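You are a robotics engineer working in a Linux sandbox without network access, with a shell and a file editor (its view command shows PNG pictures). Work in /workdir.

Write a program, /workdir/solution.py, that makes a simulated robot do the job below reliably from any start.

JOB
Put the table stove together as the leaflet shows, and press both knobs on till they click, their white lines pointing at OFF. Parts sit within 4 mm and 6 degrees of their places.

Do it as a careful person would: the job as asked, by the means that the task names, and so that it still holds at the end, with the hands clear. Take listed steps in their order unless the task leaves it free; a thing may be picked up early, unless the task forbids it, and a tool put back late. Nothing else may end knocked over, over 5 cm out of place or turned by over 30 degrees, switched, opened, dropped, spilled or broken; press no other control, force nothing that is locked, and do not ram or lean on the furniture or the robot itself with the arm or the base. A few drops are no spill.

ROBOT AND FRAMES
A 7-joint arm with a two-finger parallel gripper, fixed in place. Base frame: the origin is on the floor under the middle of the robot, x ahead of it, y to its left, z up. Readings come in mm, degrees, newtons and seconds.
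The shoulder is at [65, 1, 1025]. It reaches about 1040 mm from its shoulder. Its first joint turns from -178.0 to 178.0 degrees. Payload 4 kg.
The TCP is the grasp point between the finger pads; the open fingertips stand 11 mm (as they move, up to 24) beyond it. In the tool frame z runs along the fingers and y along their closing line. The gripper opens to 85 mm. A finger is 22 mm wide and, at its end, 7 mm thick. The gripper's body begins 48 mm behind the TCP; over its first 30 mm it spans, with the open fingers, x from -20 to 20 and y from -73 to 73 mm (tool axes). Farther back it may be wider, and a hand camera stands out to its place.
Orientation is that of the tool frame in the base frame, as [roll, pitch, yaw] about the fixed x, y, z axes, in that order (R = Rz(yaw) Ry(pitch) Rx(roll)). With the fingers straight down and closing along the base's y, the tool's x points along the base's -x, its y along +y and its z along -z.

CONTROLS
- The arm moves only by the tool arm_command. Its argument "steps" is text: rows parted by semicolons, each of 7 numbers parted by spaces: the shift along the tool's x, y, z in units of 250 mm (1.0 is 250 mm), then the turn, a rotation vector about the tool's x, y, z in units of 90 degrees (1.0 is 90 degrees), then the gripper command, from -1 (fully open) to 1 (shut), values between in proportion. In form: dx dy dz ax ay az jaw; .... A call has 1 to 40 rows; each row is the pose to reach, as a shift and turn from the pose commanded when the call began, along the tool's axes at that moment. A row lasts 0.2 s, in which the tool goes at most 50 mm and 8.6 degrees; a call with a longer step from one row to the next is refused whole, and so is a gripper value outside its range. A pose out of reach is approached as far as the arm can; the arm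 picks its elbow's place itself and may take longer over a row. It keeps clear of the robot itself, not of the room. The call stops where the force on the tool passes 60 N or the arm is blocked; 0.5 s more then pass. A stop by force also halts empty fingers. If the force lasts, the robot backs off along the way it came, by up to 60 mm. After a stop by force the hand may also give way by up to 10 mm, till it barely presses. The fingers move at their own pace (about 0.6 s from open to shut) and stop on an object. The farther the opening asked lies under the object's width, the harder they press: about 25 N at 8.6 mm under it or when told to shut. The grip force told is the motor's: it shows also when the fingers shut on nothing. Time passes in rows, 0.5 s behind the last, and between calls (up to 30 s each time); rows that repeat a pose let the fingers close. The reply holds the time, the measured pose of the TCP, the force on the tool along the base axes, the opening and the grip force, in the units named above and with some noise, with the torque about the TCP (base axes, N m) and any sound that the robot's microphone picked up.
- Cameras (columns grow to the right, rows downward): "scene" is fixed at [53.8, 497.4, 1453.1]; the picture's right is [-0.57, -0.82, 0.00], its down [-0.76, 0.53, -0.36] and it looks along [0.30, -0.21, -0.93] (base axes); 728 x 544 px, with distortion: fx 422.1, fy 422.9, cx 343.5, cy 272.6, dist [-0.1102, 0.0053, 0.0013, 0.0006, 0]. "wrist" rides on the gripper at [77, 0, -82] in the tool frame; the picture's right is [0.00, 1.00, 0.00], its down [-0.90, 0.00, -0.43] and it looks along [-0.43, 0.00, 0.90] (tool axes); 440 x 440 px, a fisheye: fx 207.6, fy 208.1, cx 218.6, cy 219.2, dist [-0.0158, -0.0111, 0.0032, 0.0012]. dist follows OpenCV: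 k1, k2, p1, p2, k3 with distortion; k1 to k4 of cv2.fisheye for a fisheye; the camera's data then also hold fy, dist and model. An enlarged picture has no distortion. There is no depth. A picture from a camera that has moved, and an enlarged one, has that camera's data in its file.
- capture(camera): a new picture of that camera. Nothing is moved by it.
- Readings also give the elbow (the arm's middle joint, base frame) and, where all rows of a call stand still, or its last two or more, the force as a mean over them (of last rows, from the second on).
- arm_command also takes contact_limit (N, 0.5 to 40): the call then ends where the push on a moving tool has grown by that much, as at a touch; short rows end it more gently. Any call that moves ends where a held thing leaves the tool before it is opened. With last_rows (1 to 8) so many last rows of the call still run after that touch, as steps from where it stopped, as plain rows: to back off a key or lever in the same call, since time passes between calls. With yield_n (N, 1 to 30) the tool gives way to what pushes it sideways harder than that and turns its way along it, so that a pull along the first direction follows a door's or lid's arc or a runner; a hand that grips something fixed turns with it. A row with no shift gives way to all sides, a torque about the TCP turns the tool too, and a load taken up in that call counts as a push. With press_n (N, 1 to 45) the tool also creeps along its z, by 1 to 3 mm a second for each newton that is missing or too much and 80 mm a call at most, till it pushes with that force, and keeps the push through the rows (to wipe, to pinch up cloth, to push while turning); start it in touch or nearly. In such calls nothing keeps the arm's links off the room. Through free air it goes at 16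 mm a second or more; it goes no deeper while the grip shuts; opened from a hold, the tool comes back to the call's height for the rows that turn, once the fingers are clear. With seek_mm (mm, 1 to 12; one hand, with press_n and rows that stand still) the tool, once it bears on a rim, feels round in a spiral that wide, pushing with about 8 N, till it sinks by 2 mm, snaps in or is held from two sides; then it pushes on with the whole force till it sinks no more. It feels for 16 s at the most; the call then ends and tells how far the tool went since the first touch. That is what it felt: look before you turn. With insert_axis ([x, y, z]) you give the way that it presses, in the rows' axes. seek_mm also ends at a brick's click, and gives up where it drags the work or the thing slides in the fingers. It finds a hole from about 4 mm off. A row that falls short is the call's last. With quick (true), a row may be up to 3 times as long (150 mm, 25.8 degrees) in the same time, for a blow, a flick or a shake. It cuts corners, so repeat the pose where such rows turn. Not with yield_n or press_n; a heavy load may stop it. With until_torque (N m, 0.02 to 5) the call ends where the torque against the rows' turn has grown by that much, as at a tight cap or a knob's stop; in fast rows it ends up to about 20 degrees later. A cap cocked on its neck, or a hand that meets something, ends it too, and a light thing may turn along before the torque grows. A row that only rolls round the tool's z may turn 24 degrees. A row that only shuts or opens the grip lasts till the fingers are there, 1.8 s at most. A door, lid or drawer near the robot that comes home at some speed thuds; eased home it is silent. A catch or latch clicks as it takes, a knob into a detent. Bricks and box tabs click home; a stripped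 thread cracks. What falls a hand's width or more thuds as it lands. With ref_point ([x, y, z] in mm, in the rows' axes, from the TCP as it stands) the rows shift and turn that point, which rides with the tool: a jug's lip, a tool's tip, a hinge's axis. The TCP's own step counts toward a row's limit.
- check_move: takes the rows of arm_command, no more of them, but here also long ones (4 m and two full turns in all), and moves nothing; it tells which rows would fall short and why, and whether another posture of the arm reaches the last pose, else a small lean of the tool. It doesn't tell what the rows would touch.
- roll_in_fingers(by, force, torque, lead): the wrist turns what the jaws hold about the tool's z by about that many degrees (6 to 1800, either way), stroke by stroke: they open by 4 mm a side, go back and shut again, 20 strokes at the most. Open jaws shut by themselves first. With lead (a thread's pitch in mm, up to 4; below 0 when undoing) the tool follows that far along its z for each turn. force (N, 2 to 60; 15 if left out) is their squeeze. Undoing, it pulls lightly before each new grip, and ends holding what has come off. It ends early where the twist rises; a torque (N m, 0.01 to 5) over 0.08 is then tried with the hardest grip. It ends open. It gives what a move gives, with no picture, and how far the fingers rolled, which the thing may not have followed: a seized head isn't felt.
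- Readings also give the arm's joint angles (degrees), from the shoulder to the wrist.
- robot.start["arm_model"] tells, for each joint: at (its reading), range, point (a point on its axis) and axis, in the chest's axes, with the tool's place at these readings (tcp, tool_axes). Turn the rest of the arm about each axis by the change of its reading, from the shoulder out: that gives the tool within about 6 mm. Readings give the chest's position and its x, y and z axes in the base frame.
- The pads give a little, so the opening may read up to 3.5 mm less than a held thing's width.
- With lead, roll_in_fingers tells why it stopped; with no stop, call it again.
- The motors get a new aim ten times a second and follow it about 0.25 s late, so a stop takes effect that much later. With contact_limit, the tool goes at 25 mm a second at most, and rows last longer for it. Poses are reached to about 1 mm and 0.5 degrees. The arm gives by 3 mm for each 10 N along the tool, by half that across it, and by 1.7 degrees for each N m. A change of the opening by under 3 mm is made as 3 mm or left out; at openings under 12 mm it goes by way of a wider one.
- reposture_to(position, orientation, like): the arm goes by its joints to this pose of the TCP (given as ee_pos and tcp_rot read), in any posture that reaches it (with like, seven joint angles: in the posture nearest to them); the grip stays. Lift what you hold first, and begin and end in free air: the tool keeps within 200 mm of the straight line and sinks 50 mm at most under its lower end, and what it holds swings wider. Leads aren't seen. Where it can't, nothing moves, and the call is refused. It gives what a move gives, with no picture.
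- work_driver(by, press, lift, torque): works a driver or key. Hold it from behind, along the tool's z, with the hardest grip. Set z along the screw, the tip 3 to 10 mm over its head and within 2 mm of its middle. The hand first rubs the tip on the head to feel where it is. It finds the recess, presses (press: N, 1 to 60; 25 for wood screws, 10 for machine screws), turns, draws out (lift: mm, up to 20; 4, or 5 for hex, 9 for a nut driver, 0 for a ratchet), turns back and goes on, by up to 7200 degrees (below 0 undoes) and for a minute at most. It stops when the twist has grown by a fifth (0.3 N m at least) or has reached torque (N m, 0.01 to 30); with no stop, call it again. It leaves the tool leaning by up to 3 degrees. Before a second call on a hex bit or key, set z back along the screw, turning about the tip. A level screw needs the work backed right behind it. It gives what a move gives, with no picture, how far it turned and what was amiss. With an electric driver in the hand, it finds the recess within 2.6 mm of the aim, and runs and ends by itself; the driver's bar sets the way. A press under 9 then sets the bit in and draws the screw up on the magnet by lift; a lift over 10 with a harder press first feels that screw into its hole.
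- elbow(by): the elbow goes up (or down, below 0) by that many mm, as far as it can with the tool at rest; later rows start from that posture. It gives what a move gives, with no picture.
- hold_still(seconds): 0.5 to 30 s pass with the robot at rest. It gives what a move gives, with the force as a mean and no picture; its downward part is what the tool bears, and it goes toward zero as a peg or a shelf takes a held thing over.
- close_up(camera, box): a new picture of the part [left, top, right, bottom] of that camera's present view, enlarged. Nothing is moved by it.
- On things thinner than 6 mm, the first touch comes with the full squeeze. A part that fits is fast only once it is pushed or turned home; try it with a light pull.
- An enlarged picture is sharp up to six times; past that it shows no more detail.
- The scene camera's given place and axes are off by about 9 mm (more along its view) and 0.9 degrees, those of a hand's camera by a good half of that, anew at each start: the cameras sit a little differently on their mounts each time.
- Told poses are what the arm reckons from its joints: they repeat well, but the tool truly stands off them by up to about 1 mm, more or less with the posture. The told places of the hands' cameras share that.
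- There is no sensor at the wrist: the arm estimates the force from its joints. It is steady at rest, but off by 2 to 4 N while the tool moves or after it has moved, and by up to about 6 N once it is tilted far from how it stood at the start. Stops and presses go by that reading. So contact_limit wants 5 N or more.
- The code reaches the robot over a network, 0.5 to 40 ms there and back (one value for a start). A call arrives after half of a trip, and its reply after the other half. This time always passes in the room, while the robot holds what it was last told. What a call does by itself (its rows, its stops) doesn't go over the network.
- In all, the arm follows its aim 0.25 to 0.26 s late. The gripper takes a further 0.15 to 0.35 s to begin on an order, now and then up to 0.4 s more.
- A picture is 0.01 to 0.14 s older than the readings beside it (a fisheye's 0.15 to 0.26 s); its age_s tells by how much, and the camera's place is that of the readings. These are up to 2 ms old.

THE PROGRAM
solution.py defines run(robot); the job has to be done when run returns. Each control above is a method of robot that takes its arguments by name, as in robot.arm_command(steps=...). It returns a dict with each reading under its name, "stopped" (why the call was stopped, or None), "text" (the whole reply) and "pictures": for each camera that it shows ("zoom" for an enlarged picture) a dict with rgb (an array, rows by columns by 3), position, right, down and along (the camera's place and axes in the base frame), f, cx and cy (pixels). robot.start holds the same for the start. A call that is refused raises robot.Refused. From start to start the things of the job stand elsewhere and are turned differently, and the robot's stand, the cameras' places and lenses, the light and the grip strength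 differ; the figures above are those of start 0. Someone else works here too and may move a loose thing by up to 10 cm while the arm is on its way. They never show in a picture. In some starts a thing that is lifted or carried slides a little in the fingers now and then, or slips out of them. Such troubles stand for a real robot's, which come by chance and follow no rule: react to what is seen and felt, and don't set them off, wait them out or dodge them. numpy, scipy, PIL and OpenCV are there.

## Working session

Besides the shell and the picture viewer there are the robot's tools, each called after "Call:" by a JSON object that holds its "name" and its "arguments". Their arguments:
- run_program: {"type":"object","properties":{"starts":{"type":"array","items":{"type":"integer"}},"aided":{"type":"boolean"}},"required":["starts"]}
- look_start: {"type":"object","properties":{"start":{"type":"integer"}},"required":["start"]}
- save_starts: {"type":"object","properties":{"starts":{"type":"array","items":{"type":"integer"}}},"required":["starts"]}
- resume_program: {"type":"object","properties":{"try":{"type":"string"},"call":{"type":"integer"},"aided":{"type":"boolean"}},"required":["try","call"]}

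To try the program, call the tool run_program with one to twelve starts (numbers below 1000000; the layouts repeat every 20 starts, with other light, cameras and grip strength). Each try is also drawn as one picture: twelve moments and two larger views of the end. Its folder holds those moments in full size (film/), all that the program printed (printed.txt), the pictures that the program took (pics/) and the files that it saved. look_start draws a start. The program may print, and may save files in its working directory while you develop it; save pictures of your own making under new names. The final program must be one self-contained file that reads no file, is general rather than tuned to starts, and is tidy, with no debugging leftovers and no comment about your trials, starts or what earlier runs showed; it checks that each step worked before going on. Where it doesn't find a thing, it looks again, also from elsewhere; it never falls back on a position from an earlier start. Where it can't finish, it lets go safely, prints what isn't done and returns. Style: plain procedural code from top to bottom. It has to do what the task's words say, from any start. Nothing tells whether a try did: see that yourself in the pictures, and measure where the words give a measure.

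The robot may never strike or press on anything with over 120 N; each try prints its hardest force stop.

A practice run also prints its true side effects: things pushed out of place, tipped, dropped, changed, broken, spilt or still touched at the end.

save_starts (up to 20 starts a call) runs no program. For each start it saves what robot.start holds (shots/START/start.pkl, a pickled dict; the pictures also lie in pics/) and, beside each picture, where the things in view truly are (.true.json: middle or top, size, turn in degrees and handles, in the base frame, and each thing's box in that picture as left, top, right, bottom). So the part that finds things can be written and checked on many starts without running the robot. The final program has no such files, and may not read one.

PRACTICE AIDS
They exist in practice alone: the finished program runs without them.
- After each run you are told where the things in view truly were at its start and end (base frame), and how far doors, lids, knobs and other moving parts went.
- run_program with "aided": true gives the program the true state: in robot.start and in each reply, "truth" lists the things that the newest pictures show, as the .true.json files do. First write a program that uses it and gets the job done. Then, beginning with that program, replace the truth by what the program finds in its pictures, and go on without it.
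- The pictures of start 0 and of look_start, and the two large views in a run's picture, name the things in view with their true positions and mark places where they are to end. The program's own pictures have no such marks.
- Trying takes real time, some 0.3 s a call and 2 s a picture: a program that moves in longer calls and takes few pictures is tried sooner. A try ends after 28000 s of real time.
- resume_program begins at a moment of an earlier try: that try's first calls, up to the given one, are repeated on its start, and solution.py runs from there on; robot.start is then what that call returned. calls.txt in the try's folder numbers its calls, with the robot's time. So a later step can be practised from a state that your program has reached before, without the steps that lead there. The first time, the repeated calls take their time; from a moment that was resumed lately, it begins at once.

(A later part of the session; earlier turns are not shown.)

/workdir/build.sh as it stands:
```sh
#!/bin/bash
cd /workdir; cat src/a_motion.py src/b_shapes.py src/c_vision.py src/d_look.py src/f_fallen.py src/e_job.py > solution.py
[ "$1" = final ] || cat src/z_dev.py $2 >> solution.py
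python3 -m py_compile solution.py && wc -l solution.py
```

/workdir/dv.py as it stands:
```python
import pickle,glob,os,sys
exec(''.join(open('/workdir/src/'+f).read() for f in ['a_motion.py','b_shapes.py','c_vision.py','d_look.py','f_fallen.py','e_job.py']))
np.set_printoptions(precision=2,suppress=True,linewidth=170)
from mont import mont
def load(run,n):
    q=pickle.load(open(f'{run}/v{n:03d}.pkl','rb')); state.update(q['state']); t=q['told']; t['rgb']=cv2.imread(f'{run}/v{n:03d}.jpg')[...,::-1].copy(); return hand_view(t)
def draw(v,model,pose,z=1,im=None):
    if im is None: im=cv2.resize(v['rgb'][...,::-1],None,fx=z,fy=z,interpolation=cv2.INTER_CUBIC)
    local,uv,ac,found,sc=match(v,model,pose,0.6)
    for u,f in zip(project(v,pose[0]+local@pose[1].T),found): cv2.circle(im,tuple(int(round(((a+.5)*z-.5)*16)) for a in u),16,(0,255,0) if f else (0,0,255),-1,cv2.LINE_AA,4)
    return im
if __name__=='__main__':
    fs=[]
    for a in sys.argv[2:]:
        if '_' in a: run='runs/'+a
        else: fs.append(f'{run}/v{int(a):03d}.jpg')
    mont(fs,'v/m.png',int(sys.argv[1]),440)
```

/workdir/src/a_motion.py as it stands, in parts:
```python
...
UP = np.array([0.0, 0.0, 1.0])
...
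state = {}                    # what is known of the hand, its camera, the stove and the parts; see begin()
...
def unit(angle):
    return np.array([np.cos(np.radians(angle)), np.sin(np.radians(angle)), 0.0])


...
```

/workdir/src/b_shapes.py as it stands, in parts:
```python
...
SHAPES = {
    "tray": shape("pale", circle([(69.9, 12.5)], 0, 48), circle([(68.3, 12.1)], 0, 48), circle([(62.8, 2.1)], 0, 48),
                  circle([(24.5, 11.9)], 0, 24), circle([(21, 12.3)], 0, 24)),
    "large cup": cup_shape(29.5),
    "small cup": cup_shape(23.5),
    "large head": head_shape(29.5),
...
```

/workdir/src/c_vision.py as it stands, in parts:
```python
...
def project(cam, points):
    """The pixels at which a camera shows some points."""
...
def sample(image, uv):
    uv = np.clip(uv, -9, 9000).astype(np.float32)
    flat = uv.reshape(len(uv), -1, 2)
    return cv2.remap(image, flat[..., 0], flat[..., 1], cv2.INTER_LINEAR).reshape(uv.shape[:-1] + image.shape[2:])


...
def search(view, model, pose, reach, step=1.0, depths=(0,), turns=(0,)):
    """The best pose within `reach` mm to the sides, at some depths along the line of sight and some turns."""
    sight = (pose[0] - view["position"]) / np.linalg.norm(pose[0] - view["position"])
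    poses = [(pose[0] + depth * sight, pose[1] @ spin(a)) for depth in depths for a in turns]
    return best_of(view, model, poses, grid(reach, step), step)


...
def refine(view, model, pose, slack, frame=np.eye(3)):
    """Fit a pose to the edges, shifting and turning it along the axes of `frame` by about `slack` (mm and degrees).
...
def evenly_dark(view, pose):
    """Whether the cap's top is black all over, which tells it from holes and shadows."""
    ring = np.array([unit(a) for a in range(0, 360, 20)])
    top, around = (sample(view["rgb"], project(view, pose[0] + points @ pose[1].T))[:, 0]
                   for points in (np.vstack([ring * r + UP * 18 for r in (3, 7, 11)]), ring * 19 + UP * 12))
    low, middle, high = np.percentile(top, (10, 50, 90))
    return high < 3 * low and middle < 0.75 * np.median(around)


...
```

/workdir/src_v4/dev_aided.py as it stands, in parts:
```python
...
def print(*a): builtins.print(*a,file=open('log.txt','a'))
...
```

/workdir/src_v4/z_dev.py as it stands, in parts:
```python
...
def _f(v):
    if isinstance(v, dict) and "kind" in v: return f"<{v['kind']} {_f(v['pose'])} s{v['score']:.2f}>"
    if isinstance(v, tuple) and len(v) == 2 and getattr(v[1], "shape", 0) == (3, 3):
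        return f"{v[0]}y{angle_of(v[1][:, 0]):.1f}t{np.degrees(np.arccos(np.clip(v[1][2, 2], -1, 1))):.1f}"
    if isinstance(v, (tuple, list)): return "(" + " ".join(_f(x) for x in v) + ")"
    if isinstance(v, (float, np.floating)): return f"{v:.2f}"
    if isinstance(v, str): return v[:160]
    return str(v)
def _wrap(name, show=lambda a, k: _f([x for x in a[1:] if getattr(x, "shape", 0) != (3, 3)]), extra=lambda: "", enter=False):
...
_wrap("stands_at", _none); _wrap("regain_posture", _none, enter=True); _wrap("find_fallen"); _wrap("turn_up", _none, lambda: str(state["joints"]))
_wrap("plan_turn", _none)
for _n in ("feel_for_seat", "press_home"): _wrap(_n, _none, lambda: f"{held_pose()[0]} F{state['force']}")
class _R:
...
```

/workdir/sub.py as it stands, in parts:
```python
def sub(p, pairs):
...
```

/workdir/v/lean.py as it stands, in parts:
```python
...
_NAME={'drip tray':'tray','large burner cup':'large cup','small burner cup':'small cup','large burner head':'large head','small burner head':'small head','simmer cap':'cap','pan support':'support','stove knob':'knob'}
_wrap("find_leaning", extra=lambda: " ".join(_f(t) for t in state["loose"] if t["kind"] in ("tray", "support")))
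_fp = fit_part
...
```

```bash
cd /workdir && python3 - <<'E'
from sub import sub
sub('src/c_vision.py',[('return high < 3 * low and middle','return high < max(3 * low, 60) and middle')])
sub('src/z_dev.py',[('_wrap("plan_turn", _none)','_wrap("plan_turn", _none)\n_wrap("find_leaning", extra=lambda: " ".join(_f(t) for t in state["loose"] if t["kind"] in ("tray", "support")))')])
s=open('v/lean.py').read().split('\n'); open('v/lean.py','w').write('\n'.join(l for l in s if not l.startswith('_wrap("find_leaning"')))
E
./build.sh dev v/drop.py
```

```text
1560 solution.py
```

Call:
{"name": "run_program", "arguments": {"starts": [1,3,6,8,10,12,13,15], "aided": true}}

```text
start 1: the program ran to its end; ended at 763 s after 674 calls; force stops 0; side effects: none; picture: runs/031_start1/film.png
truly, at the start (base frame, mm): table stove middle [423.0, 499.0, 782.0], turned -40.0 degrees; drip tray middle [-18.0, 665.0, 746.0], turned -177.0 degrees; large burner cup middle [71.0, 495.0, 756.0], turned -31.0 degrees; large burner head middle [122.0, 425.0, 749.0], turned -42.0 degrees; pan support middle [190.0, 820.0, 772.0], turned 51.0 degrees; drip tray middle [604.0, 68.0, 746.0], turned 95.0 degrees; small burner cup middle [454.0, 123.0, 756.0], turned -146.0 degrees; small burner head middle [398.0, 235.0, 749.0], turned -29.0 degrees; pan support middle [754.0, 249.0, 772.0], turned -26.0 degrees; simmer cap middle [279.0, 329.0, 749.0], turned -105.0 degrees; stove knob middle [206.0, 382.0, 753.0], turned -58.0 degrees; stove knob middle [344.0, 288.0, 753.0], turned -70.0 degrees
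truly, at the end (base frame, mm): table stove middle [423.0, 499.0, 782.0], turned -40.0 degrees; drip tray middle [330.0, 616.0, 816.0], turned -176.0 degrees; large burner cup middle [329.0, 615.0, 828.0], turned -61.0 degrees; large burner head middle [329.0, 616.0, 847.0], turned -59.0 degrees; pan support middle [190.0, 820.0, 772.0], turned 51.0 degrees; drip tray middle [538.0, 444.0, 816.0], turned 124.0 degrees; small burner cup middle [537.0, 443.0, 828.0], turned -30.0 degrees; small burner head middle [537.0, 444.0, 847.0], turned 14.0 degrees; pan support middle [754.0, 249.0, 772.0], turned -26.0 degrees; simmer cap middle [157.0, 525.0, 750.0], turned -21.0 degrees; stove knob middle [199.0, 378.0, 753.0], turned -51.0 degrees; stove knob middle [344.0, 288.0, 753.0], turned -70.0 degrees; stove leaflet middle [596.0, 758.0, 873.0], turned -47.0 degrees
Not done: cap, support, support, knob, knob

start 3: the program ran to its end; ended at 688 s after 510 calls; force stops 0; side effects: ts cup small on the floor; picture: runs/031_start3/film.png
truly, at the start (base frame, mm): table stove middle [452.0, 430.0, 782.0], turned -45.0 degrees; drip tray middle [74.0, 676.0, 746.0], turned -147.0 degrees; large burner cup middle [123.0, 487.0, 756.0], turned -61.0 degrees; large burner head middle [190.0, 425.0, 749.0], turned -56.0 degrees; pan support middle [243.0, 811.0, 772.0], turned 88.0 degrees; drip tray middle [674.0, 0.0, 746.0], turned -93.0 degrees; small burner cup middle [493.0, 81.0, 756.0], turned -113.0 degrees; small burner head middle [429.0, 171.0, 749.0], turned -118.0 degrees; pan support middle [895.0, 233.0, 772.0], turned -17.0 degrees; simmer cap middle [329.0, 312.0, 749.0], turned -148.0 degrees; stove knob middle [241.0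, 362.0, 753.0], turned -127.0 degrees; stove knob middle [335.0, 228.0, 753.0], turned -20.0 degrees
truly, at the end (base frame, mm): table stove middle [452.0, 430.0, 782.0], turned -45.0 degrees; drip tray middle [371.0, 554.0, 816.0], turned -174.0 degrees; large burner cup middle [371.0, 555.0, 828.0], turned 66.0 degrees; large burner head middle [190.0, 425.0, 749.0], turned -56.0 degrees; pan support middle [243.0, 811.0, 772.0], turned 88.0 degrees; drip tray middle [561.0, 363.0, 816.0], turned -56.0 degrees; small burner cup middle [81.0, -369.0, 18.0], turned 15.0 degrees; small burner head middle [429.0, 171.0, 749.0], turned -118.0 degrees; pan support middle [895.0, 233.0, 772.0], turned -17.0 degrees; simmer cap middle [329.0, 312.0, 749.0], turned -148.0 degrees; stove knob middle [241.0, 362.0, 753.0], turned -127.0 degrees; stove knob middle [335.0, 228.0, 753.0], turned -20.0 degrees
Not done: small cup, large head, small head, cap, support, support, knob, knob

start 6: the program ran to its end; ended at 618 s after 445 calls; force stops 0; side effects: none; picture: runs/031_start6/film.png
truly, at the start (base frame, mm): table stove middle [540.0, 508.0, 782.0], turned -43.0 degrees; drip tray middle [108.0, 678.0, 746.0], turned 22.0 degrees; large burner cup middle [227.0, 452.0, 756.0], turned 43.0 degrees; large burner head middle [351.0, 387.0, 749.0], turned 47.0 degrees; pan support middle [292.0, 836.0, 772.0], turned 164.0 degrees; drip tray middle [691.0, 21.0, 746.0], turned 91.0 degrees; small burner cup middle [564.0, 160.0, 756.0], turned -59.0 degrees; small burner head middle [505.0, 206.0, 749.0], turned 144.0 degrees; pan support middle [911.0, 257.0, 772.0], turned -167.0 degrees; simmer cap middle [424.0, 333.0, 749.0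], turned 123.0 degrees; stove knob middle [373.0, 274.0, 753.0], turned 179.0 degrees; stove knob middle [497.0, 288.0, 753.0], turned -48.0 degrees
truly, at the end (base frame, mm): table stove middle [540.0, 508.0, 782.0], turned -43.0 degrees; drip tray middle [456.0, 630.0, 816.0], turned -18.0 degrees; large burner cup middle [314.0, 509.0, 768.0], turned 11.0 degrees; large burner head middle [518.0, 525.0, 840.0], turned -41.0 degrees; pan support middle [292.0, 836.0, 772.0], turned 164.0 degrees; drip tray middle [651.0, 445.0, 816.0], turned 123.0 degrees; small burner cup middle [564.0, 159.0, 756.0], turned -59.0 degrees; pan support middle [911.0, 257.0, 772.0], turned -167.0 degrees; simmer cap middle [424.0, 333.0, 749.0], turned 123.0 degrees; stove knob middle [373.0, 274.0, 753.0], turned 179.0 degrees; stove knob middle [497.0, 288.0, 753.0], turned -48.0 degrees; stove leaflet middle [747.0, 713.0, 873.0], turned -52.0 degrees
Not done: large cup, small cup, large head, small head, cap, support, support, knob, knob

start 8: the program ran to its end; ended at 846 s after 676 calls; force stops 0; side effects: ts inner on the floor; picture: runs/031_start8/film.png
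truly, at the start (base frame, mm): table stove middle [503.0, 438.0, 782.0], turned -51.0 degrees; drip tray middle [83.0, 589.0, 746.0], turned 166.0 degrees; large burner cup middle [179.0, 433.0, 756.0], turned -43.0 degrees; large burner head middle [241.0, 378.0, 749.0], turned -30.0 degrees; pan support middle [263.0, 813.0, 772.0], turned 1.0 degrees; drip tray middle [683.0, 35.0, 746.0], turned 171.0 degrees; small burner cup middle [510.0, 109.0, 756.0], turned -133.0 degrees; small burner head middle [454.0, 175.0, 749.0], turned -38.0 degrees; pan support middle [870.0, 187.0, 772.0], turned -102.0 degrees; simmer cap middle [305.0, 309.0, 749.0], turned -49.0 degrees; stove knob middle [366.0, 289.0, 753.0], turned -29.0 degrees; stove knob middle [414.0, 236.0, 753.0], turned -75.0 degrees
truly, at the end (base frame, mm): table stove middle [503.0, 438.0, 782.0], turned -51.0 degrees; drip tray middle [435.0, 570.0, 816.0], turned 139.0 degrees; large burner cup middle [434.0, 570.0, 828.0], turned -51.0 degrees; large burner head middle [435.0, 571.0, 847.0], turned -51.0 degrees; pan support middle [263.0, 813.0, 772.0], turned 1.0 degrees; drip tray middle [605.0, 361.0, 816.0], turned -161.0 degrees; small burner cup middle [605.0, 361.0, 828.0], turned -117.0 degrees; small burner head middle [604.0, 360.0, 847.0], turned -29.0 degrees; pan support middle [870.0, 187.0, 772.0], turned -102.0 degrees; simmer cap middle [-90.0, 331.0, 9.0], turned -75.0 degrees; stove knob middle [366.0, 289.0, 753.0], turned -29.0 degrees; stove knob middle [414.0, 236.0, 753.0], turned -75.0 degrees
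Not done: cap, support, support, knob, knob

start 10: the program ran to its end; ended at 752 s after 549 calls; force stops 0; side effects: ts cup small on the floor; picture: runs/031_start10/film.png
truly, at the start (base frame, mm): table stove middle [378.0, 494.0, 782.0], turned -41.0 degrees; drip tray middle [-85.0, 709.0, 746.0], turned 116.0 degrees; large burner cup middle [17.0, 522.0, 756.0], turned 154.0 degrees; large burner head middle [93.0, 448.0, 749.0], turned -55.0 degrees; pan support middle [147.0, 836.0, 772.0], turned -51.0 degrees; drip tray middle [535.0, 114.0, 746.0], turned -52.0 degrees; small burner cup middle [379.0, 139.0, 756.0], turned -95.0 degrees; small burner head middle [344.0, 235.0, 749.0], turned 13.0 degrees; pan support middle [682.0, 218.0, 772.0], turned -47.0 degrees; simmer cap middle [169.0, 408.0, 749.0], turned -150.0 degrees; stove knob middle [189.0, 339.0, 753.0], turned -35.0 degrees; stove knob middle [249.0, 291.0, 753.0], turned 148.0 degrees
truly, at the end (base frame, mm): table stove middle [378.0, 494.0, 782.0], turned -41.0 degrees; drip tray middle [288.0, 612.0, 816.0], turned 86.0 degrees; large burner cup middle [287.0, 612.0, 828.0], turned 24.0 degrees; large burner head middle [93.0, 448.0, 749.0], turned -55.0 degrees; pan support middle [147.0, 836.0, 772.0], turned -51.0 degrees; drip tray middle [492.0, 436.0, 816.0], turned -19.0 degrees; small burner head middle [344.0, 235.0, 749.0], turned 13.0 degrees; pan support middle [682.0, 218.0, 772.0], turned -47.0 degrees; simmer cap middle [169.0, 408.0, 749.0], turned -150.0 degrees; stove knob middle [189.0, 339.0, 753.0], turned -35.0 degrees; stove knob middle [249.0, 291.0, 753.0], turned 148.0 degrees
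Not done: small cup, large head, small head, cap, support, support, knob, knob

start 12: the program ran to its end; ended at 470 s after 412 calls; force stops 0; side effects: none; picture: runs/031_start12/film.png
truly, at the start (base frame, mm): table stove middle [498.0, 456.0, 782.0], turned -49.0 degrees; drip tray middle [56.0, 621.0, 746.0], turned -34.0 degrees; large burner cup middle [138.0, 499.0, 756.0], turned -47.0 degrees; large burner head middle [205.0, 414.0, 749.0], turned -39.0 degrees; pan support middle [241.0, 772.0, 772.0], turned 70.0 degrees; drip tray middle [694.0, 52.0, 746.0], turned 137.0 degrees; small burner cup middle [516.0, 137.0, 756.0], turned -40.0 degrees; small burner head middle [455.0, 195.0, 749.0], turned 175.0 degrees; pan support middle [829.0, 239.0, 772.0], turned 129.0 degrees; simmer cap middle [261.0, 361.0, 749.0], turned 67.0 degrees; stove knob middle [334.0, 338.0, 753.0], turned 15.0 degrees; stove knob middle [361.0, 239.0, 753.0], turned -71.0 degrees
truly, at the end (base frame, mm): table stove middle [498.0, 456.0, 782.0], turned -49.0 degrees; drip tray middle [426.0, 585.0, 816.0], turned -100.0 degrees; large burner cup middle [426.0, 586.0, 828.0], turned -46.0 degrees; large burner head middle [205.0, 414.0, 749.0], turned -39.0 degrees; pan support middle [241.0, 772.0, 772.0], turned 70.0 degrees; drip tray middle [603.0, 380.0, 816.0], turned 144.0 degrees; small burner cup middle [519.0, 174.0, 756.0], turned -34.0 degrees; small burner head middle [455.0, 195.0, 749.0], turned 175.0 degrees; pan support middle [829.0, 239.0, 772.0], turned 129.0 degrees; simmer cap middle [261.0, 361.0, 749.0], turned 67.0 degrees; stove knob middle [334.0, 338.0, 753.0], turned 15.0 degrees; stove knob middle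 [361.0, 239.0, 753.0], turned -71.0 degrees; stove leaflet middle [723.0, 645.0, 873.0], turned -38.0 degrees
Not done: small cup, large head, small head, cap, support, support, knob, knob

start 13: the program ran to its end; ended at 1278 s after 1065 calls; force stops 0; side effects: none; picture: runs/031_start13/film.png
truly, at the start (base frame, mm): table stove middle [512.0, 482.0, 782.0], turned -42.0 degrees; drip tray middle [59.0, 645.0, 746.0], turned -82.0 degrees; large burner cup middle [166.0, 502.0, 756.0], turned -42.0 degrees; large burner head middle [240.0, 442.0, 749.0], turned -121.0 degrees; pan support middle [305.0, 848.0, 772.0], turned 22.0 degrees; drip tray middle [731.0, 87.0, 746.0], turned 104.0 degrees; small burner cup middle [525.0, 169.0, 756.0], turned -57.0 degrees; small burner head middle [464.0, 238.0, 749.0], turned 156.0 degrees; pan support middle [895.0, 242.0, 772.0], turned 162.0 degrees; simmer cap middle [286.0, 396.0, 749.0], turned -43.0 degrees; stove knob middle [338.0, 338.0, 753.0], turned -36.0 degrees; stove knob middle [415.0, 295.0, 753.0], turned -85.0 degrees
truly, at the end (base frame, mm): table stove middle [512.0, 482.0, 782.0], turned -42.0 degrees; drip tray middle [423.0, 601.0, 816.0], turned -104.0 degrees; large burner cup middle [423.0, 602.0, 828.0], turned -58.0 degrees; large burner head middle [424.0, 602.0, 847.0], turned -160.0 degrees; pan support middle [422.0, 601.0, 842.0], turned 48.0 degrees; drip tray middle [624.0, 421.0, 816.0], turned 126.0 degrees; small burner cup middle [625.0, 422.0, 828.0], turned 107.0 degrees; small burner head middle [625.0, 422.0, 847.0], turned 154.0 degrees; pan support middle [624.0, 422.0, 842.0], turned 138.0 degrees; simmer cap middle [424.0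, 602.0, 858.0], turned -34.0 degrees; stove knob middle [407.0, 448.0, 824.0], turned -42.0 degrees; stove knob middle [474.0, 388.0, 824.0], turned -42.0 degrees
The stove is put together, with both knobs at OFF.

start 15: the program ran to its end; ended at 1152 s after 965 calls; force stops 0; side effects: none; picture: runs/031_start15/film.png
truly, at the start (base frame, mm): table stove middle [529.0, 460.0, 782.0], turned -43.0 degrees; drip tray middle [92.0, 587.0, 746.0], turned 26.0 degrees; large burner cup middle [206.0, 443.0, 756.0], turned 36.0 degrees; large burner head middle [249.0, 376.0, 749.0], turned -45.0 degrees; pan support middle [297.0, 865.0, 772.0], turned -141.0 degrees; drip tray middle [704.0, 94.0, 746.0], turned 47.0 degrees; small burner cup middle [440.0, 147.0, 756.0], turned -39.0 degrees; small burner head middle [510.0, 184.0, 749.0], turned -68.0 degrees; pan support middle [875.0, 217.0, 772.0], turned -38.0 degrees; simmer cap middle [355.0, 352.0, 749.0], turned -22.0 degrees; stove knob middle [303.0, 310.0, 753.0], turned -143.0 degrees; stove knob middle [374.0, 228.0, 753.0], turned -70.0 degrees
truly, at the end (base frame, mm): table stove middle [529.0, 460.0, 782.0], turned -43.0 degrees; drip tray middle [444.0, 581.0, 816.0], turned -4.0 degrees; large burner cup middle [443.0, 581.0, 828.0], turned 14.0 degrees; large burner head middle [444.0, 581.0, 847.0], turned -79.0 degrees; pan support middle [444.0, 582.0, 842.0], turned -133.0 degrees; drip tray middle [642.0, 396.0, 816.0], turned 79.0 degrees; small burner cup middle [641.0, 397.0, 828.0], turned -26.0 degrees; small burner head middle [640.0, 396.0, 847.0], turned -24.0 degrees; pan support middle [641.0, 396.0, 842.0], turned -43.0 degrees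; simmer cap middle [445.0, 581.0, 858.0], turned -13.0 degrees; stove knob middle [423.0, 428.0, 824.0], turned -43.0 degrees; stove knob middle [489.0, 367.0, 824.0], turned -43.0 degrees; stove leaflet middle [676.0, 692.0, 873.0], turned -48.0 degrees
The stove is put together, with both knobs at OFF.
```

```bash
cd /workdir && for d in runs/031_start*; do echo "== $d"; grep -h "DROP\|fit_part  -> False\|Error\|turn_up\|find_fallen.*->  *\[" $d/log.txt | sed 's/array//g' | cut -c1-150 | head -24; done
```

```text
== runs/031_start1
  [85 p30] DROP tray from [-435. -153.   31.] to (([-434., -153.,  -64.]), 'tilt', 0, 'foot', -70)
  [153 p43] DROP tray from [ 248. -136.   30.] to (([ 302., -164.,  -28.]), 'tilt', 36, 'foot', -81)
  [222 p60] DROP large cup from [-147.  -79.   30.] to (([-186., -125.,   16.]), 'tilt', 0, 'foot', 0)
  [338 p105] DROP small cup from [156. -79.  29.] to (([ 252., -252.,  -54.]), 'tilt', 0, 'foot', -70)
  [402 p120] DROP large head from [-160. -196.   50.] to (([-167., -217.,  -61.]), 'tilt', 0, 'foot', -70)
  [469 p133] DROP small head from [ 158. -220.   51.] to (([ 149., -212.,  -61.]), 'tilt', 0, 'foot', -70)
  [532 p146] DROP cap from [ -63. -111.   63.] to (([-209., -150.,  -60.]), 'tilt', 0, 'foot', -70)
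[671 p206] fit_part  -> False 
== runs/031_start10
  [102 p35] DROP tray from [-314. -137.   30.] to (([-373., -157.,  -64.]), 'tilt', 0, 'foot', -70)
  [168 p48] DROP tray from [ 252. -132.   30.] to (([ 345., -175.,  -64.]), 'tilt', 0, 'foot', -70)
  [231 p62] DROP large cup from [-187. -114.   30.] to (([-227., -177.,  -54.]), 'tilt', 0, 'foot', -70)
  [300 p77] DROP small cup from [ 217. -216.   30.] to (([ 293., -693., -792.]), 'tilt', 52, 'foot', -821)
[547 p228] fit_part  -> False 
== runs/031_start12
  [86 p30] DROP tray from [-278. -164.   30.] to (([-311., -185.,  -48.]), 'tilt', 16, 'foot', -80)
  [171 p52] DROP tray from [ 446. -113.   31.] to (([ 446., -115.,  -65.]), 'tilt', 0, 'foot', -71)
  [235 p66] DROP large cup from [-209. -176.   30.] to (([-220., -195.,  -55.]), 'tilt', 0, 'foot', -71)
  [304 p80] DROP small cup from [ 214. -133.   30.] to (([ 240., -168.,  -55.]), 'tilt', 0, 'foot', -71)
[409 p132] fit_part  -> False 
== runs/031_start13
  [83 p30] DROP tray from [-435. -182.   14.] to (([-436., -180.,  -64.]), 'tilt', 0, 'foot', -70)
  [149 p43] DROP tray from [ 438. -148.   31.] to (([ 439., -147.,  -64.]), 'tilt', 0, 'foot', -70)
  [232 p63] DROP large cup from [-122.  -37.   30.] to (([-161.,  -86.,   16.]), 'tilt', 0, 'foot', 0)
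  [298 p78] DROP small cup from [ 203. -176.   30.] to (([ 292., -239.,  -54.]), 'tilt', 180, 'foot', -70)
 [509 p214] find_fallen (small cup) -> [562.3 114.9 747.1]y-166.2t174.8 
 [523 p214] turn_up  -> [506.1 490.1 833.9] [50.5, 34.9, 4.0, 116.5, 3.7, -26.4, -4.6]
  [587 p229] DROP large head from [-165. -212.   50.] to (([-161., -216.,  -61.]), 'tilt', 0, 'foot', -70)
  [649 p242] DROP small head from [126. -57.  50.] to (([ 129., -109.,    9.]), 'tilt', 0, 'foot', 0)
  [714 p255] DROP cap from [-121.  -49.   63.] to (([-117.,  -98.,    9.]), 'tilt', 0, 'foot', 0)
  [780 p270] DROP support from [-386.  135.   65.] to (([-386.,  131.,  -38.]), 'tilt', 0, 'foot', -70)
  [844 p283] DROP support from [456.  77.  90.] to (([456.,  61., -38.]), 'tilt', 0, 'foot', -70)
  [912 p296] DROP knob from [ -45. -153.   30.] to (([ -41., -167.,  -57.]), 'tilt', 0, 'foot', -70)
  [1013 p316] DROP knob from [  63. -204.   30.] to (([  63., -205.,  -57.]), 'tilt', 0, 'foot', -70)
== runs/031_start15
  [87 p30] DROP tray from [-293. -162.   31.] to (([-328., -180.,  -64.]), 'tilt', 0, 'foot', -70)
 [151 p43] DROP tray from [ 391. -143.   79.] to (([ 389., -144.,  -64.]), 'tilt', 0, 'foot', -70)
  [239 p64] DROP large cup from [-123.  -37.   30.] to (([-138.,  -73.,   16.]), 'tilt', 0, 'foot', 0)
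  [309 p78] DROP small cup from [127. -59.  31.] to (([ 133., -122.,   16.]), 'tilt', 0, 'foot', 0)
 [379 p93] DROP large head from [-133. -254.   82.] to (([-102., -254.,  -61.]), 'tilt', 0, 'foot', -70)
  [467 p111] DROP small head from [ 200. -218.   50.] to (([ 262., -193.,  -61.]), 'tilt', 180, 'foot', -70)
 [484 p121] find_fallen (small head) -> [579.4 143.1 748.9]y-174.2t179.2 
 [499 p121] turn_up  -> [524.4 466.8 835.8] [49.5, 33.8, 6.3, 116.9, 6.6, -25.2, -8.3]
 [514 p130] find_fallen (small head) -> [526. 464. 834.]y43.2t88.9 
 [529 p130] turn_up  -> [524.3 466.9 827.4] [52.6, 42.6, 9.8, 123.3, 2.6, -51.8, -7.5]
  [591 p143] DROP cap from [ -65. -148.   63.] to (([ -49., -163.,  -61.]), 'tilt', 0, 'foot', -70)
  [658 p158] DROP support from [-355.  105.   85.] to (([-408.,  122.,  -38.]), 'tilt', 0, 'foot', -70)
  [721 p171] DROP support from [312.  50.  88.] to (([375.,  43., -38.]), 'tilt', 0, 'foot', -70)
  [785 p184] DROP knob from [ -48. -267.   30.] to (([ -47., -270.,  -57.]), 'tilt', 0, 'foot', -70)
  [860 p198] DROP knob from [  47. -178.   30.] to (([  53., -191.,  -58.]), 'tilt', 121, 'foot', -82)
 [897 p222] find_fallen (knob) -> [431.  289.9 750.3]y126.2t119.2 
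 [912 p222] turn_up  -> [503.3 443.8 837.3] [78.4, 40.2, 47.8, 123.8, 34.7, -39.4, -49.3]
== runs/031_start3
  [87 p30] DROP tray from [-370.  -94.   30.] to (([-376.,  -92.,  -64.]), 'tilt', 0, 'foot', -70)
  [153 p44] DROP tray from [201. -92.  29.] to (([ 251., -102.,    6.]), 'tilt', 0, 'foot', 0)
  [218 p57] DROP large cup from [-188. -116.   30.] to (([-302.,  -11.,  -54.]), 'tilt', 0, 'foot', -70)
  [287 p72] DROP small cup from [ 235. -154.   30.] to (([ 329., -820., -792.]), 'tilt', 52, 'foot', -822)
[508 p221] fit_part  -> False 
== runs/031_start6
  [84 p30] DROP tray from [-197. -104.   29.] to (([-254., -121.,    5.]), 'tilt', 23, 'foot', -35)
  [149 p44] DROP tray from [ 168. -104.   29.] to (([ 223., -170.,  -23.]), 'tilt', 42, 'foot', -84)
  [209 p58] DROP large cup from [-143. -119.   30.] to (([-153., -155.,  -42.]), 'tilt', 77, 'foot', -79)
 [382 p174] find_fallen (large cup) -> [351.9 388.5 746.8]y170.7t179.3 
 [395 p174] turn_up  -> [533.4 516.9 839.7] [36.1, 37.4, -16.3, 107.6, -19.2, -20.6, 25.1]
[443 p208] fit_part  -> False 
== runs/031_start8
  [102 p35] DROP tray from [-322. -125.   31.] to (([-384., -142.,  -64.]), 'tilt', 0, 'foot', -70)
 [168 p49] DROP tray from [ 438. -114.   95.] to (([ 437., -112.,  -64.]), 'tilt', 0, 'foot', -70)
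  [232 p62] DROP large cup from [-142. -118.   30.] to (([-187., -182.,  -54.]), 'tilt', 0, 'foot', -70)
  [300 p77] DROP small cup from [147. -52.  30.] to (([147., -54.,  16.]), 'tilt', 0, 'foot', 0)
  [371 p92] DROP large head from [-107. -183.   50.] to (([-102., -207.,  -61.]), 'tilt', 0, 'foot', -70)
  [429 p105] DROP small head from [ 186. -204.   50.] to (([ 215., -191.,  -61.]), 'tilt', 0, 'foot', -70)
  [493 p118] DROP cap from [-84. -92.  63.] to (([-278., -529., -801.]), 'tilt', 180, 'foot', -810)
[674 p258] fit_part  -> False 
```

```bash
cd /workdir && sed -n '/DROP small cup/,$p' runs/031_start12/log.txt | cut -c1-130 | grep -v look_around | head -60; echo ======; sed -n '/DROP cap/,$p' runs/031_start1/log.txt | cut -c1-130 | grep -v look_around | head -70
```

```text
  [304 p80] DROP small cup from [ 214. -133.   30.] to (array([ 240., -168.,  -55.]), 'tilt', 0, 'foot', -71)
 [304 p80] set_in_place  -> False 
  [310 p82] measure (small cup [518.9 176.5 741.1]y0.0t0.0 3) -> ([518.6 174.8 741.1]y0.0t0.0 0.98) 
  [311 p83] measure (small cup [352.4 326.  741.1]y0.0t0.0 3) -> ([348.9 324.2 741.1]y0.0t0.0 0.33) 
  [312 p84] measure (small cup [372.4 235.  741.1]y0.0t0.0 3) -> ([372.9 234.7 741.1]y0.0t0.0 0.36) 
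 [312 p84] plan_grip  -> (40.62 0 35.26) 
 [317 p86] measure (small cup [518.6 174.8 741.1]y0.0t0.0 12) -> ([518.2 174.7 740.3]y-0.0t0.2 0.99) 
 [317 p86] plan_grip  -> (25.62 18 35.26) 
 [321 p88] measure (small cup [518.2 174.7 740.3]y-0.0t0.2 12) -> ([518.5 174.3 741.3]y-0.0t0.3 0.96) 
 [321 p88] plan_grip  -> (40.62 0 35.26) 
 [325 p90] measure (small cup [518.5 174.3 741.3]y-0.0t0.3 12) -> ([518.3 174.4 740.3]y-0.0t0.2 0.99) 
 [325 p90] plan_grip  -> (25.62 18 35.26) 
 [325 p90] plan_grip  -> (25.62 18 35.26) 
 [329 p92] measure (small cup [518.3 174.4 740.3]y-0.0t0.2 12) -> ([518.4 174.3 740.7]y-0.0t0.2 0.96) 
 [329 p92] plan_grip  -> (40.62 0 35.26) 
 [333 p94] measure (small cup [518.4 174.3 740.7]y-0.0t0.2 12) -> ([518.5 174.8 740.5]y-0.0t0.1 0.99) 
 [333 p94] plan_grip  -> (25.62 18 35.26) 
 [337 p96] measure (small cup [518.5 174.8 740.5]y-0.0t0.1 12) -> ([518.3 174.3 741.2]y-0.0t0.1 0.94) 
 [337 p96] plan_grip  -> (40.62 0 35.26) 
 [337 p96] plan_grip  -> (40.62 0 35.26) 
 [341 p98] measure (small cup [518.3 174.3 741.2]y-0.0t0.1 12) -> ([518.1 174.7 739.7]y-0.0t0.3 0.99) 
 [341 p98] plan_grip  -> (25.62 18 35.26) 
 [345 p100] measure (small cup [518.1 174.7 739.7]y-0.0t0.3 12) -> ([518.6 174.5 740.8]y-0.0t0.1 0.97) 
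 [345 p100] plan_grip  -> (40.62 0 35.26) 
 [349 p102] measure (small cup [518.6 174.5 740.8]y-0.0t0.1 12) -> ([518.2 174.6 740.1]y-0.0t0.4 0.99) 
 [349 p102] plan_grip  -> (25.62 18 35.26) 
 [349 p102] plan_grip  -> (25.62 18 35.26) 
 [353 p104] measure (small cup [518.2 174.6 740.1]y-0.0t0.4 12) -> ([518.5 174.4 741.2]y-0.0t0.0 0.94) 
 [353 p104] plan_grip  -> (40.62 0 35.26) 
 [357 p106] measure (small cup [518.5 174.4 741.2]y-0.0t0.0 12) -> ([518.3 174.7 740.2]y-0.0t0.1 0.99) 
 [357 p106] plan_grip  -> (25.62 18 35.26) 
 [361 p108] measure (small cup [518.3 174.7 740.2]y-0.0t0.1 12) -> ([518.5 174.4 741.2]y-0.0t0.2 0.96) 
 [361 p108] plan_grip  -> (40.62 0 35.26) 
 [361 p108] plan_grip  -> (40.62 0 35.26) 
 [365 p110] measure (small cup [518.5 174.4 741.2]y-0.0t0.2 12) -> ([518.5 174.7 740.6]y-0.0t0.2 1.00) 
 [365 p110] plan_grip  -> (25.62 18 35.26) 
 [369 p112] measure (small cup [518.5 174.7 740.6]y-0.0t0.2 12) -> ([518.5 174.2 741.3]y-0.0t0.1 0.95) 
 [369 p112] plan_grip  -> (40.62 0 35.26) 
 [373 p114] measure (small cup [518.5 174.2 741.3]y-0.0t0.1 12) -> ([518.1 174.4 739.7]y-0.0t0.5 0.99) 
 [373 p114] plan_grip  -> (25.62 18 35.26) 
 [373 p114] plan_grip  -> (25.62 18 35.26) 
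 [377 p116] measure (small cup [518.1 174.4 739.7]y-0.0t0.5 12) -> ([518.3 174.3 741.2]y-0.0t0.2 0.96) 
 [377 p116] plan_grip  -> (40.62 0 35.26) 
 [381 p118] measure (small cup [518.3 174.3 741.2]y-0.0t0.2 12) -> ([518.4 174.6 740.2]y-0.0t0.3 0.99) 
 [381 p118] plan_grip  -> (25.62 18 35.26) 
 [385 p120] measure (small cup [518.4 174.6 740.2]y-0.0t0.3 12) -> ([518.5 174.4 741.2]y-0.0t0.2 0.95) 
 [385 p120] plan_grip  -> (40.62 0 35.26) 
 [385 p120] plan_grip  -> (40.62 0 35.26) 
 [389 p122] measure (small cup [518.5 174.4 741.2]y-0.0t0.2 12) -> ([518.4 175.  740.8]y-0.0t0.3 0.99) 
 [389 p122] plan_grip  -> (25.62 18 35.26) 
 [393 p124] measure (small cup [518.4 175.  740.8]y-0.0t0.3 12) -> ([518.6 174.3 741. ]y-0.0t0.2 0.96) 
 [393 p124] plan_grip  -> (40.62 0 35.26) 
 [397 p126] measure (small cup [518.6 174.3 741. ]y-0.0t0.2 12) -> ([518.7 174.9 740.6]y-0.0t0.1 0.99) 
 [397 p126] plan_grip  -> (25.62 18 35.26) 
 [397 p126] plan_grip  -> (25.62 18 35.26) 
 [401 p128] measure (small cup [518.7 174.9 740.6]y-0.0t0.1 12) -> ([518.4 174.5 741. ]y-0.0t0.2 0.94) 
 [401 p128] plan_grip  -> (40.62 0 35.26) 
 [405 p130] measure (small cup [518.4 174.5 741. ]y-0.0t0.2 12) -> ([518.3 174.9 740.3]y-0.0t0.1 0.99) 
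 [405 p130] plan_grip  -> (25.62 18 35.26) 
 [409 p132] measure (small cup [518.3 174.9 740.3]y-0.0t0.1 12) -> ([518.5 174.4 741.3]y-0.0t0.2 0.94) 
======
  [532 p146] DROP cap from [ -63. -111.   63.] to (array([-209., -150.,  -60.]), 'tilt', 0, 'foot', -70)
 [532 p146] set_in_place  -> False 
  [538 p148] measure (cap [156.9 528.  740. ]y0.0t0.0 3) -> ([155.7 526.4 740. ]y0.0t0.0 0.83) 
  [539 p149] measure (cap [334.4 299.5 740. ]y0.0t0.0 3) -> ([336.3 297.1 740. ]y0.0t0.0 0.41) 
  [540 p150] measure (cap [197.9 387.  740. ]y0.0t0.0 3) -> ([196.3 384.5 740. ]y0.0t0.0 0.42) 
 [540 p150] plan_grip  -> (50.44 12 66.52) 
 [545 p152] measure (cap [155.7 526.4 740. ]y0.0t0.0 12) -> ([155.6 525.4 737.8]y-0.0t0.2 1.00) 
 [545 p152] plan_grip  -> (50.44 18 66.52) 
  [549 p153] measure (cap [155.6 525.4 737.8]y-0.0t0.2 4) -> ([156.2 525.7 740.3]y2.0t0.1 0.00) 
 [550 p153] take  -> False 
  [555 p155] measure (cap [156.5 528.8 740. ]y0.0t0.0 3) -> ([155.6 526.5 740. ]y0.0t0.0 0.84) 
  [556 p156] measure (cap [334.  299.3 740. ]y0.0t0.0 3) -> ([335.4 296.5 740. ]y0.0t0.0 0.39) 
  [557 p157] measure (cap [197.5 387.3 740. ]y0.0t0.0 3) -> ([196.  384.3 740. ]y0.0t0.0 0.34) 
 [557 p157] plan_grip  -> (50.44 12 66.52) 
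 [562 p159] measure (cap [155.6 526.5 740. ]y0.0t0.0 12) -> ([156.5 526.8 741.9]y-0.0t0.4 1.00) 
 [562 p159] plan_grip  -> (50.44 24 66.52) 
 [566 p161] measure (cap [156.5 526.8 741.9]y-0.0t0.4 12) -> ([155.8 525.4 738.9]y-0.0t0.5 0.00) 
  [571 p163] measure (cap [157.1 528.2 740. ]y0.0t0.0 3) -> ([155.7 526.4 740. ]y0.0t0.0 0.81) 
  [572 p164] measure (cap [336.6 295.7 740. ]y0.0t0.0 3) -> ([335.3 296.4 740. ]y0.0t0.0 0.34) 
  [573 p165] measure (cap [204.1 380.7 740. ]y0.0t0.0 3) -> ([204.  378.4 740. ]y0.0t0.0 0.41) 
 [573 p165] plan_grip  -> (50.44 12 66.52) 
 [578 p167] measure (cap [155.7 526.4 740. ]y0.0t0.0 12) -> ([156.4 526.4 741.7]y-0.0t0.3 1.00) 
 [578 p167] plan_grip  -> (50.44 24 66.52) 
 [582 p169] measure (cap [156.4 526.4 741.7]y-0.0t0.3 12) -> ([156.  525.7 739.2]y-0.0t0.4 0.00) 
  [587 p171] measure (cap [157.2 528.1 740. ]y0.0t0.0 3) -> ([155.6 526.4 740. ]y0.0t0.0 0.81) 
  [588 p172] measure (cap [334.7 297.1 740. ]y0.0t0.0 3) -> ([335.9 297.1 740. ]y0.0t0.0 0.38) 
  [589 p173] measure (cap [197.2 388.1 740. ]y0.0t0.0 3) -> ([196.7 384.8 740. ]y0.0t0.0 0.41) 
 [589 p173] plan_grip  -> (50.44 12 66.52) 
 [594 p175] measure (cap [155.6 526.4 740. ]y0.0t0.0 12) -> ([155.4 525.  737.7]y-0.0t0.2 1.00) 
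 [594 p175] plan_grip  -> (50.44 18 66.52) 
  [598 p176] measure (cap [155.4 525.  737.7]y-0.0t0.2 4) -> ([156.2 525.7 740.3]y2.0t0.1 0.00) 
 [599 p176] take  -> False 
  [604 p178] measure (cap [156.2 528.  740. ]y0.0t0.0 3) -> ([155.6 526.5 740. ]y0.0t0.0 0.81) 
  [605 p179] measure (cap [335.7 295.  740. ]y0.0t0.0 3) -> ([335.8 297.1 740. ]y0.0t0.0 0.39) 
  [606 p180] measure (cap [197.7 388.  740. ]y0.0t0.0 3) -> ([196.5 384.9 740. ]y0.0t0.0 0.34) 
 [606 p180] plan_grip  -> (50.44 12 66.52) 
 [611 p182] measure (cap [155.6 526.5 740. ]y0.0t0.0 12) -> ([156.4 526.2 741.8]y-0.0t0.3 1.00) 
 [611 p182] plan_grip  -> (50.44 18 66.52) 
  [615 p183] measure (cap [156.4 526.2 741.8]y-0.0t0.3 4) -> ([156.2 526.1 741.1]y-0.0t0.5 0.00) 
 [616 p183] take  -> False 
  [621 p185] measure (cap [156.8 528.  740. ]y0.0t0.0 3) -> ([155.7 526.6 740. ]y0.0t0.0 0.81) 
  [622 p186] measure (cap [335.3 297.  740. ]y0.0t0.0 3) -> ([335.1 296.1 740. ]y0.0t0.0 0.41) 
  [623 p187] measure (cap [197.8 388.  740. ]y0.0t0.0 3) -> ([196.2 386.  740. ]y0.0t0.0 0.00) 
 [623 p187] plan_grip  -> (50.44 12 66.52) 
 [628 p189] measure (cap [155.7 526.6 740. ]y0.0t0.0 12) -> ([155.9 525.7 740. ]y0.0t0.0 1.00) 
 [628 p189] plan_grip  -> (50.44 18 66.52) 
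  [632 p190] measure (cap [155.9 525.7 740. ]y0.0t0.0 4) -> ([156.3 526.  739.9]y2.0t0.1 0.00) 
 [633 p190] take  -> False 
  [638 p192] measure (cap [157.3 527.7 740. ]y0.0t0.0 3) -> ([155.6 526.5 740. ]y0.0t0.0 0.83) 
  [639 p193] measure (cap [335.8 295.7 740. ]y0.0t0.0 3) -> ([336.1 297.  740. ]y0.0t0.0 0.44) 
  [640 p194] measure (cap [198.3 387.2 740. ]y0.0t0.0 3) -> ([197. 385. 740.]y0.0t0.0 0.33) 
 [640 p194] plan_grip  -> (50.44 12 66.52) 
 [645 p196] measure (cap [155.6 526.5 740. ]y0.0t0.0 12) -> ([155.9 525.7 739.9]y-0.0t0.1 1.00) 
 [645 p196] plan_grip  -> (50.44 18 66.52) 
  [649 p197] measure (cap [155.9 525.7 739.9]y-0.0t0.1 4) -> ([156.4 526.1 741.7]y2.0t0.4 0.00) 
 [650 p197] take  -> False 
  [655 p199] measure (cap [156.8 528.8 740. ]y0.0t0.0 3) -> ([155.5 526.6 740. ]y0.0t0.0 0.83) 
  [656 p200] measure (cap [338.3 301.8 740. ]y0.0t0.0 3) -> ([339.9 298.7 740. ]y0.0t0.0 0.41) 
  [657 p201] measure (cap [197.8 387.8 740. ]y0.0t0.0 3) -> ([196.3 384.8 740. ]y0.0t0.0 0.45) 
 [657 p201] plan_grip  -> (50.44 12 66.52) 
 [662 p203] measure (cap [155.5 526.6 740. ]y0.0t0.0 12) -> ([156.3 526.6 742. ]y-0.0t0.4 1.00) 
 [662 p203] plan_grip  -> (50.44 24 66.52) 
 [666 p205] measure (cap [156.3 526.6 742. ]y-0.0t0.4 12) -> ([155.8 525.6 739. ]y-0.0t0.4 1.00) 
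 [666 p205] plan_grip  -> (50.44 18 66.52) 
  [670 p206] measure (cap [155.8 525.6 739. ]y-0.0t0.4 4) -> ([156.6 526.3 741.4]y2.0t0.6 0.00) 
 [671 p206] take  -> False 
[671 p206] fit_part  -> False 
[674 p206] END 763.1 cpu 116
```

```bash
cd /workdir && cat > t3.py <<'E'
exec(open("dv.py").read().split("if __name__")[0])
ims=[]
run='runs/031_start1'
for n in (152,153,161,169,176,190):
    v=load(run,n); pose=(np.array([156.2,526,740]),np.eye(3))
    pose,q=refine(v,SHAPES['cap'],search(v,SHAPES['cap'],pose,3,0.7),(4,4,0.1,0,0,0))
    ring = np.array([unit(a) for a in range(0, 360, 20)])
    top, around = (sample(v["rgb"], project(v, pose[0] + points @ pose[1].T))[:, 0] for points in (np.vstack([ring * r + UP * 18 for r in (3, 7, 11)]), ring * 19 + UP * 12))
    print(n,q,np.percentile(top,(10,50,90)),np.sort(around),(pose[0]-state['stove'][0])@state['stove'][1])
    ims.append(cv2.resize(draw(v,SHAPES['cap'],pose),(440,440)))
cv2.imwrite('v/m.png',np.vstack([np.hstack(ims[:3]),np.hstack(ims[3:])]))
E
python3 t3.py; sed -n '/DROP large cup/,$p' runs/031_start6/log.txt | grep "fit_lying\|stands_at\|find_fallen\|turn_up" | cut -c1-170 | tail -32
```

```text
152 1.0 [ 47.3  71.5 107.7] [ 92  97 100 101 103 106 106 111 125 130 135 136 137 142 143 145 146 149] [-210.06 -149.61  -70.04]
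153 1.0 [28.1 69.5 97. ] [ 54  68  90  94  95  97  98  98  98  99 122 128 131 139 141 142 147 148] [-209.68 -149.87  -70.04]
161 1.0 [19.9 41.  70.4] [ 85  92  95 102 103 105 106 109 123 126 132 133 133 135 136 138 144 148] [-209.92 -149.88  -70.05]
169 1.0 [20.6 40.5 65.7] [ 87  95  98 107 111 111 113 116 127 129 138 139 141 144 144 147 148 149] [-209.95 -149.69  -70.05]
176 1.0 [23.  59.  83.3] [ 53  71  81  84  88  91  91  91  92  94 108 120 121 132 133 133 133 139] [-209.64 -149.93  -70.04]
190 1.0 [23.3 58.5 84.8] [ 61  73  77  81  82  90  91  93  93  94 113 116 125 126 128 130 136 136] [-209.77 -149.39  -70.04]
 [367 p165] find_fallen (large cup) -> None 
  [378 p173] fit_lying (large cup [351.7 389.1 740. ]) -> ([353.  386.  744.7]y-176.1t179.9 0.93) 
  [382 p174] fit_lying (large cup [351.7 389.1 740. ]) -> ([351.9 388.5 746.8]y170.7t179.3 0.93) 
  [382 p174] stands_at  -> False 
 [382 p174] find_fallen (large cup) -> [351.9 388.5 746.8]y170.7t179.3 
 [395 p174] turn_up  -> [533.4 516.9 839.7] [36.1, 37.4, -16.3, 107.6, -19.2, -20.6, 25.1]
  [406 p183] fit_lying (large cup [533.4 516.9 810. ]) -> ([522.3 520.4 839. ]y-174.8t90.6 0.46) 
  [406 p183] fit_lying (large cup [503.1 298.9 740. ]) -> ([499.7 294.4 769.4]y95.0t92.5 0.75) 
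  [410 p184] fit_lying (large cup [503.1 298.9 740. ]) -> ([507.2 286.6 769.5]y89.4t91.1 0.00) 
  [410 p184] fit_lying (large cup [379.6 282.9 740. ]) -> ([379.2 281.1 769.5]y-176.3t89.9 0.61) 
  [410 p184] fit_lying (large cup [465.6 715.4 810. ]) -> ([472.7 706.4 838.2]y45.1t50.9 0.47) 
  [410 p184] fit_lying (large cup [710.6 483.9 810. ]) -> ([712.4 480.1 837.7]y45.7t50.8 0.39) 
  [410 p184] fit_lying (large cup [633.6 485.9 810. ]) -> ([628.1 484.4 837.8]y-99.8t51.3 0.39) 
 [410 p184] find_fallen (large cup) -> None 
  [423 p194] fit_lying (large cup [422.1 112.1 740. ]) -> ([422.9 112.  767.9]y-45.7t51.3 0.55) 
  [423 p194] fit_lying (large cup [669.6 395.1 810. ]) -> ([681.4 405.9 837.9]y-180.0t50.5 0.57) 
  [423 p194] fit_lying (large cup [510.6 209.6 740. ]) -> ([517.3 199.5 769.4]y-47.3t88.1 0.60) 
  [423 p194] fit_lying (large cup [858.1 272.6 740. ]) -> ([862.5 275.7 767.7]y-76.6t48.9 0.51) 
  [423 p194] fit_lying (large cup [569.6 168.6 740. ]) -> ([567.3 172.  767.5]y156.5t50.9 0.49) 
 [423 p194] find_fallen (large cup) -> None 
  [432 p201] fit_lying (large cup [332.2 811.7 740. ]) -> ([332.6 814.  767.8]y161.3t52.0 0.43) 
  [432 p201] fit_lying (large cup [469.7 603.2 810. ]) -> ([464.8 615.4 817.9]y-157.1t177.3 0.47) 
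  [432 p201] fit_lying (large cup [324.7 864.2 740. ]) -> ([327.3 868.6 769.4]y90.4t90.7 0.32) 
  [432 p201] fit_lying (large cup [ 284.2 1021.7  740. ]) -> ([ 292.5 1015.2  767.7]y134.9t50.8 0.36) 
  [432 p201] fit_lying (large cup [433.2 545.7 810. ]) -> ([429.  546.6 837.8]y-99.9t48.7 0.45) 
 [432 p201] find_fallen (large cup) -> None 
  [443 p208] fit_lying (large cup [889.4 109.8 740. ]) -> ([892.2 106.1 769.5]y-84.0t96.4 0.69) 
  [443 p208] fit_lying (large cup [876.9 309.3 740. ]) -> ([881.  308.  769.5]y-65.1t87.6 0.46) 
  [443 p208] fit_lying (large cup [687.4 471.3 810. ]) -> ([689.6 469.8 837.8]y22.9t50.5 0.42) 
  [443 p208] fit_lying (large cup [659.9 429.8 810. ]) -> ([657.8 428.8 839.8]y-11.8t89.8 0.40) 
  [443 p208] fit_lying (large cup [768.4 418.8 810. ]) -> ([763.4 427.  839.8]y-87.7t90.3 0.51) 
 [443 p208] find_fallen (large cup) -> None 
```

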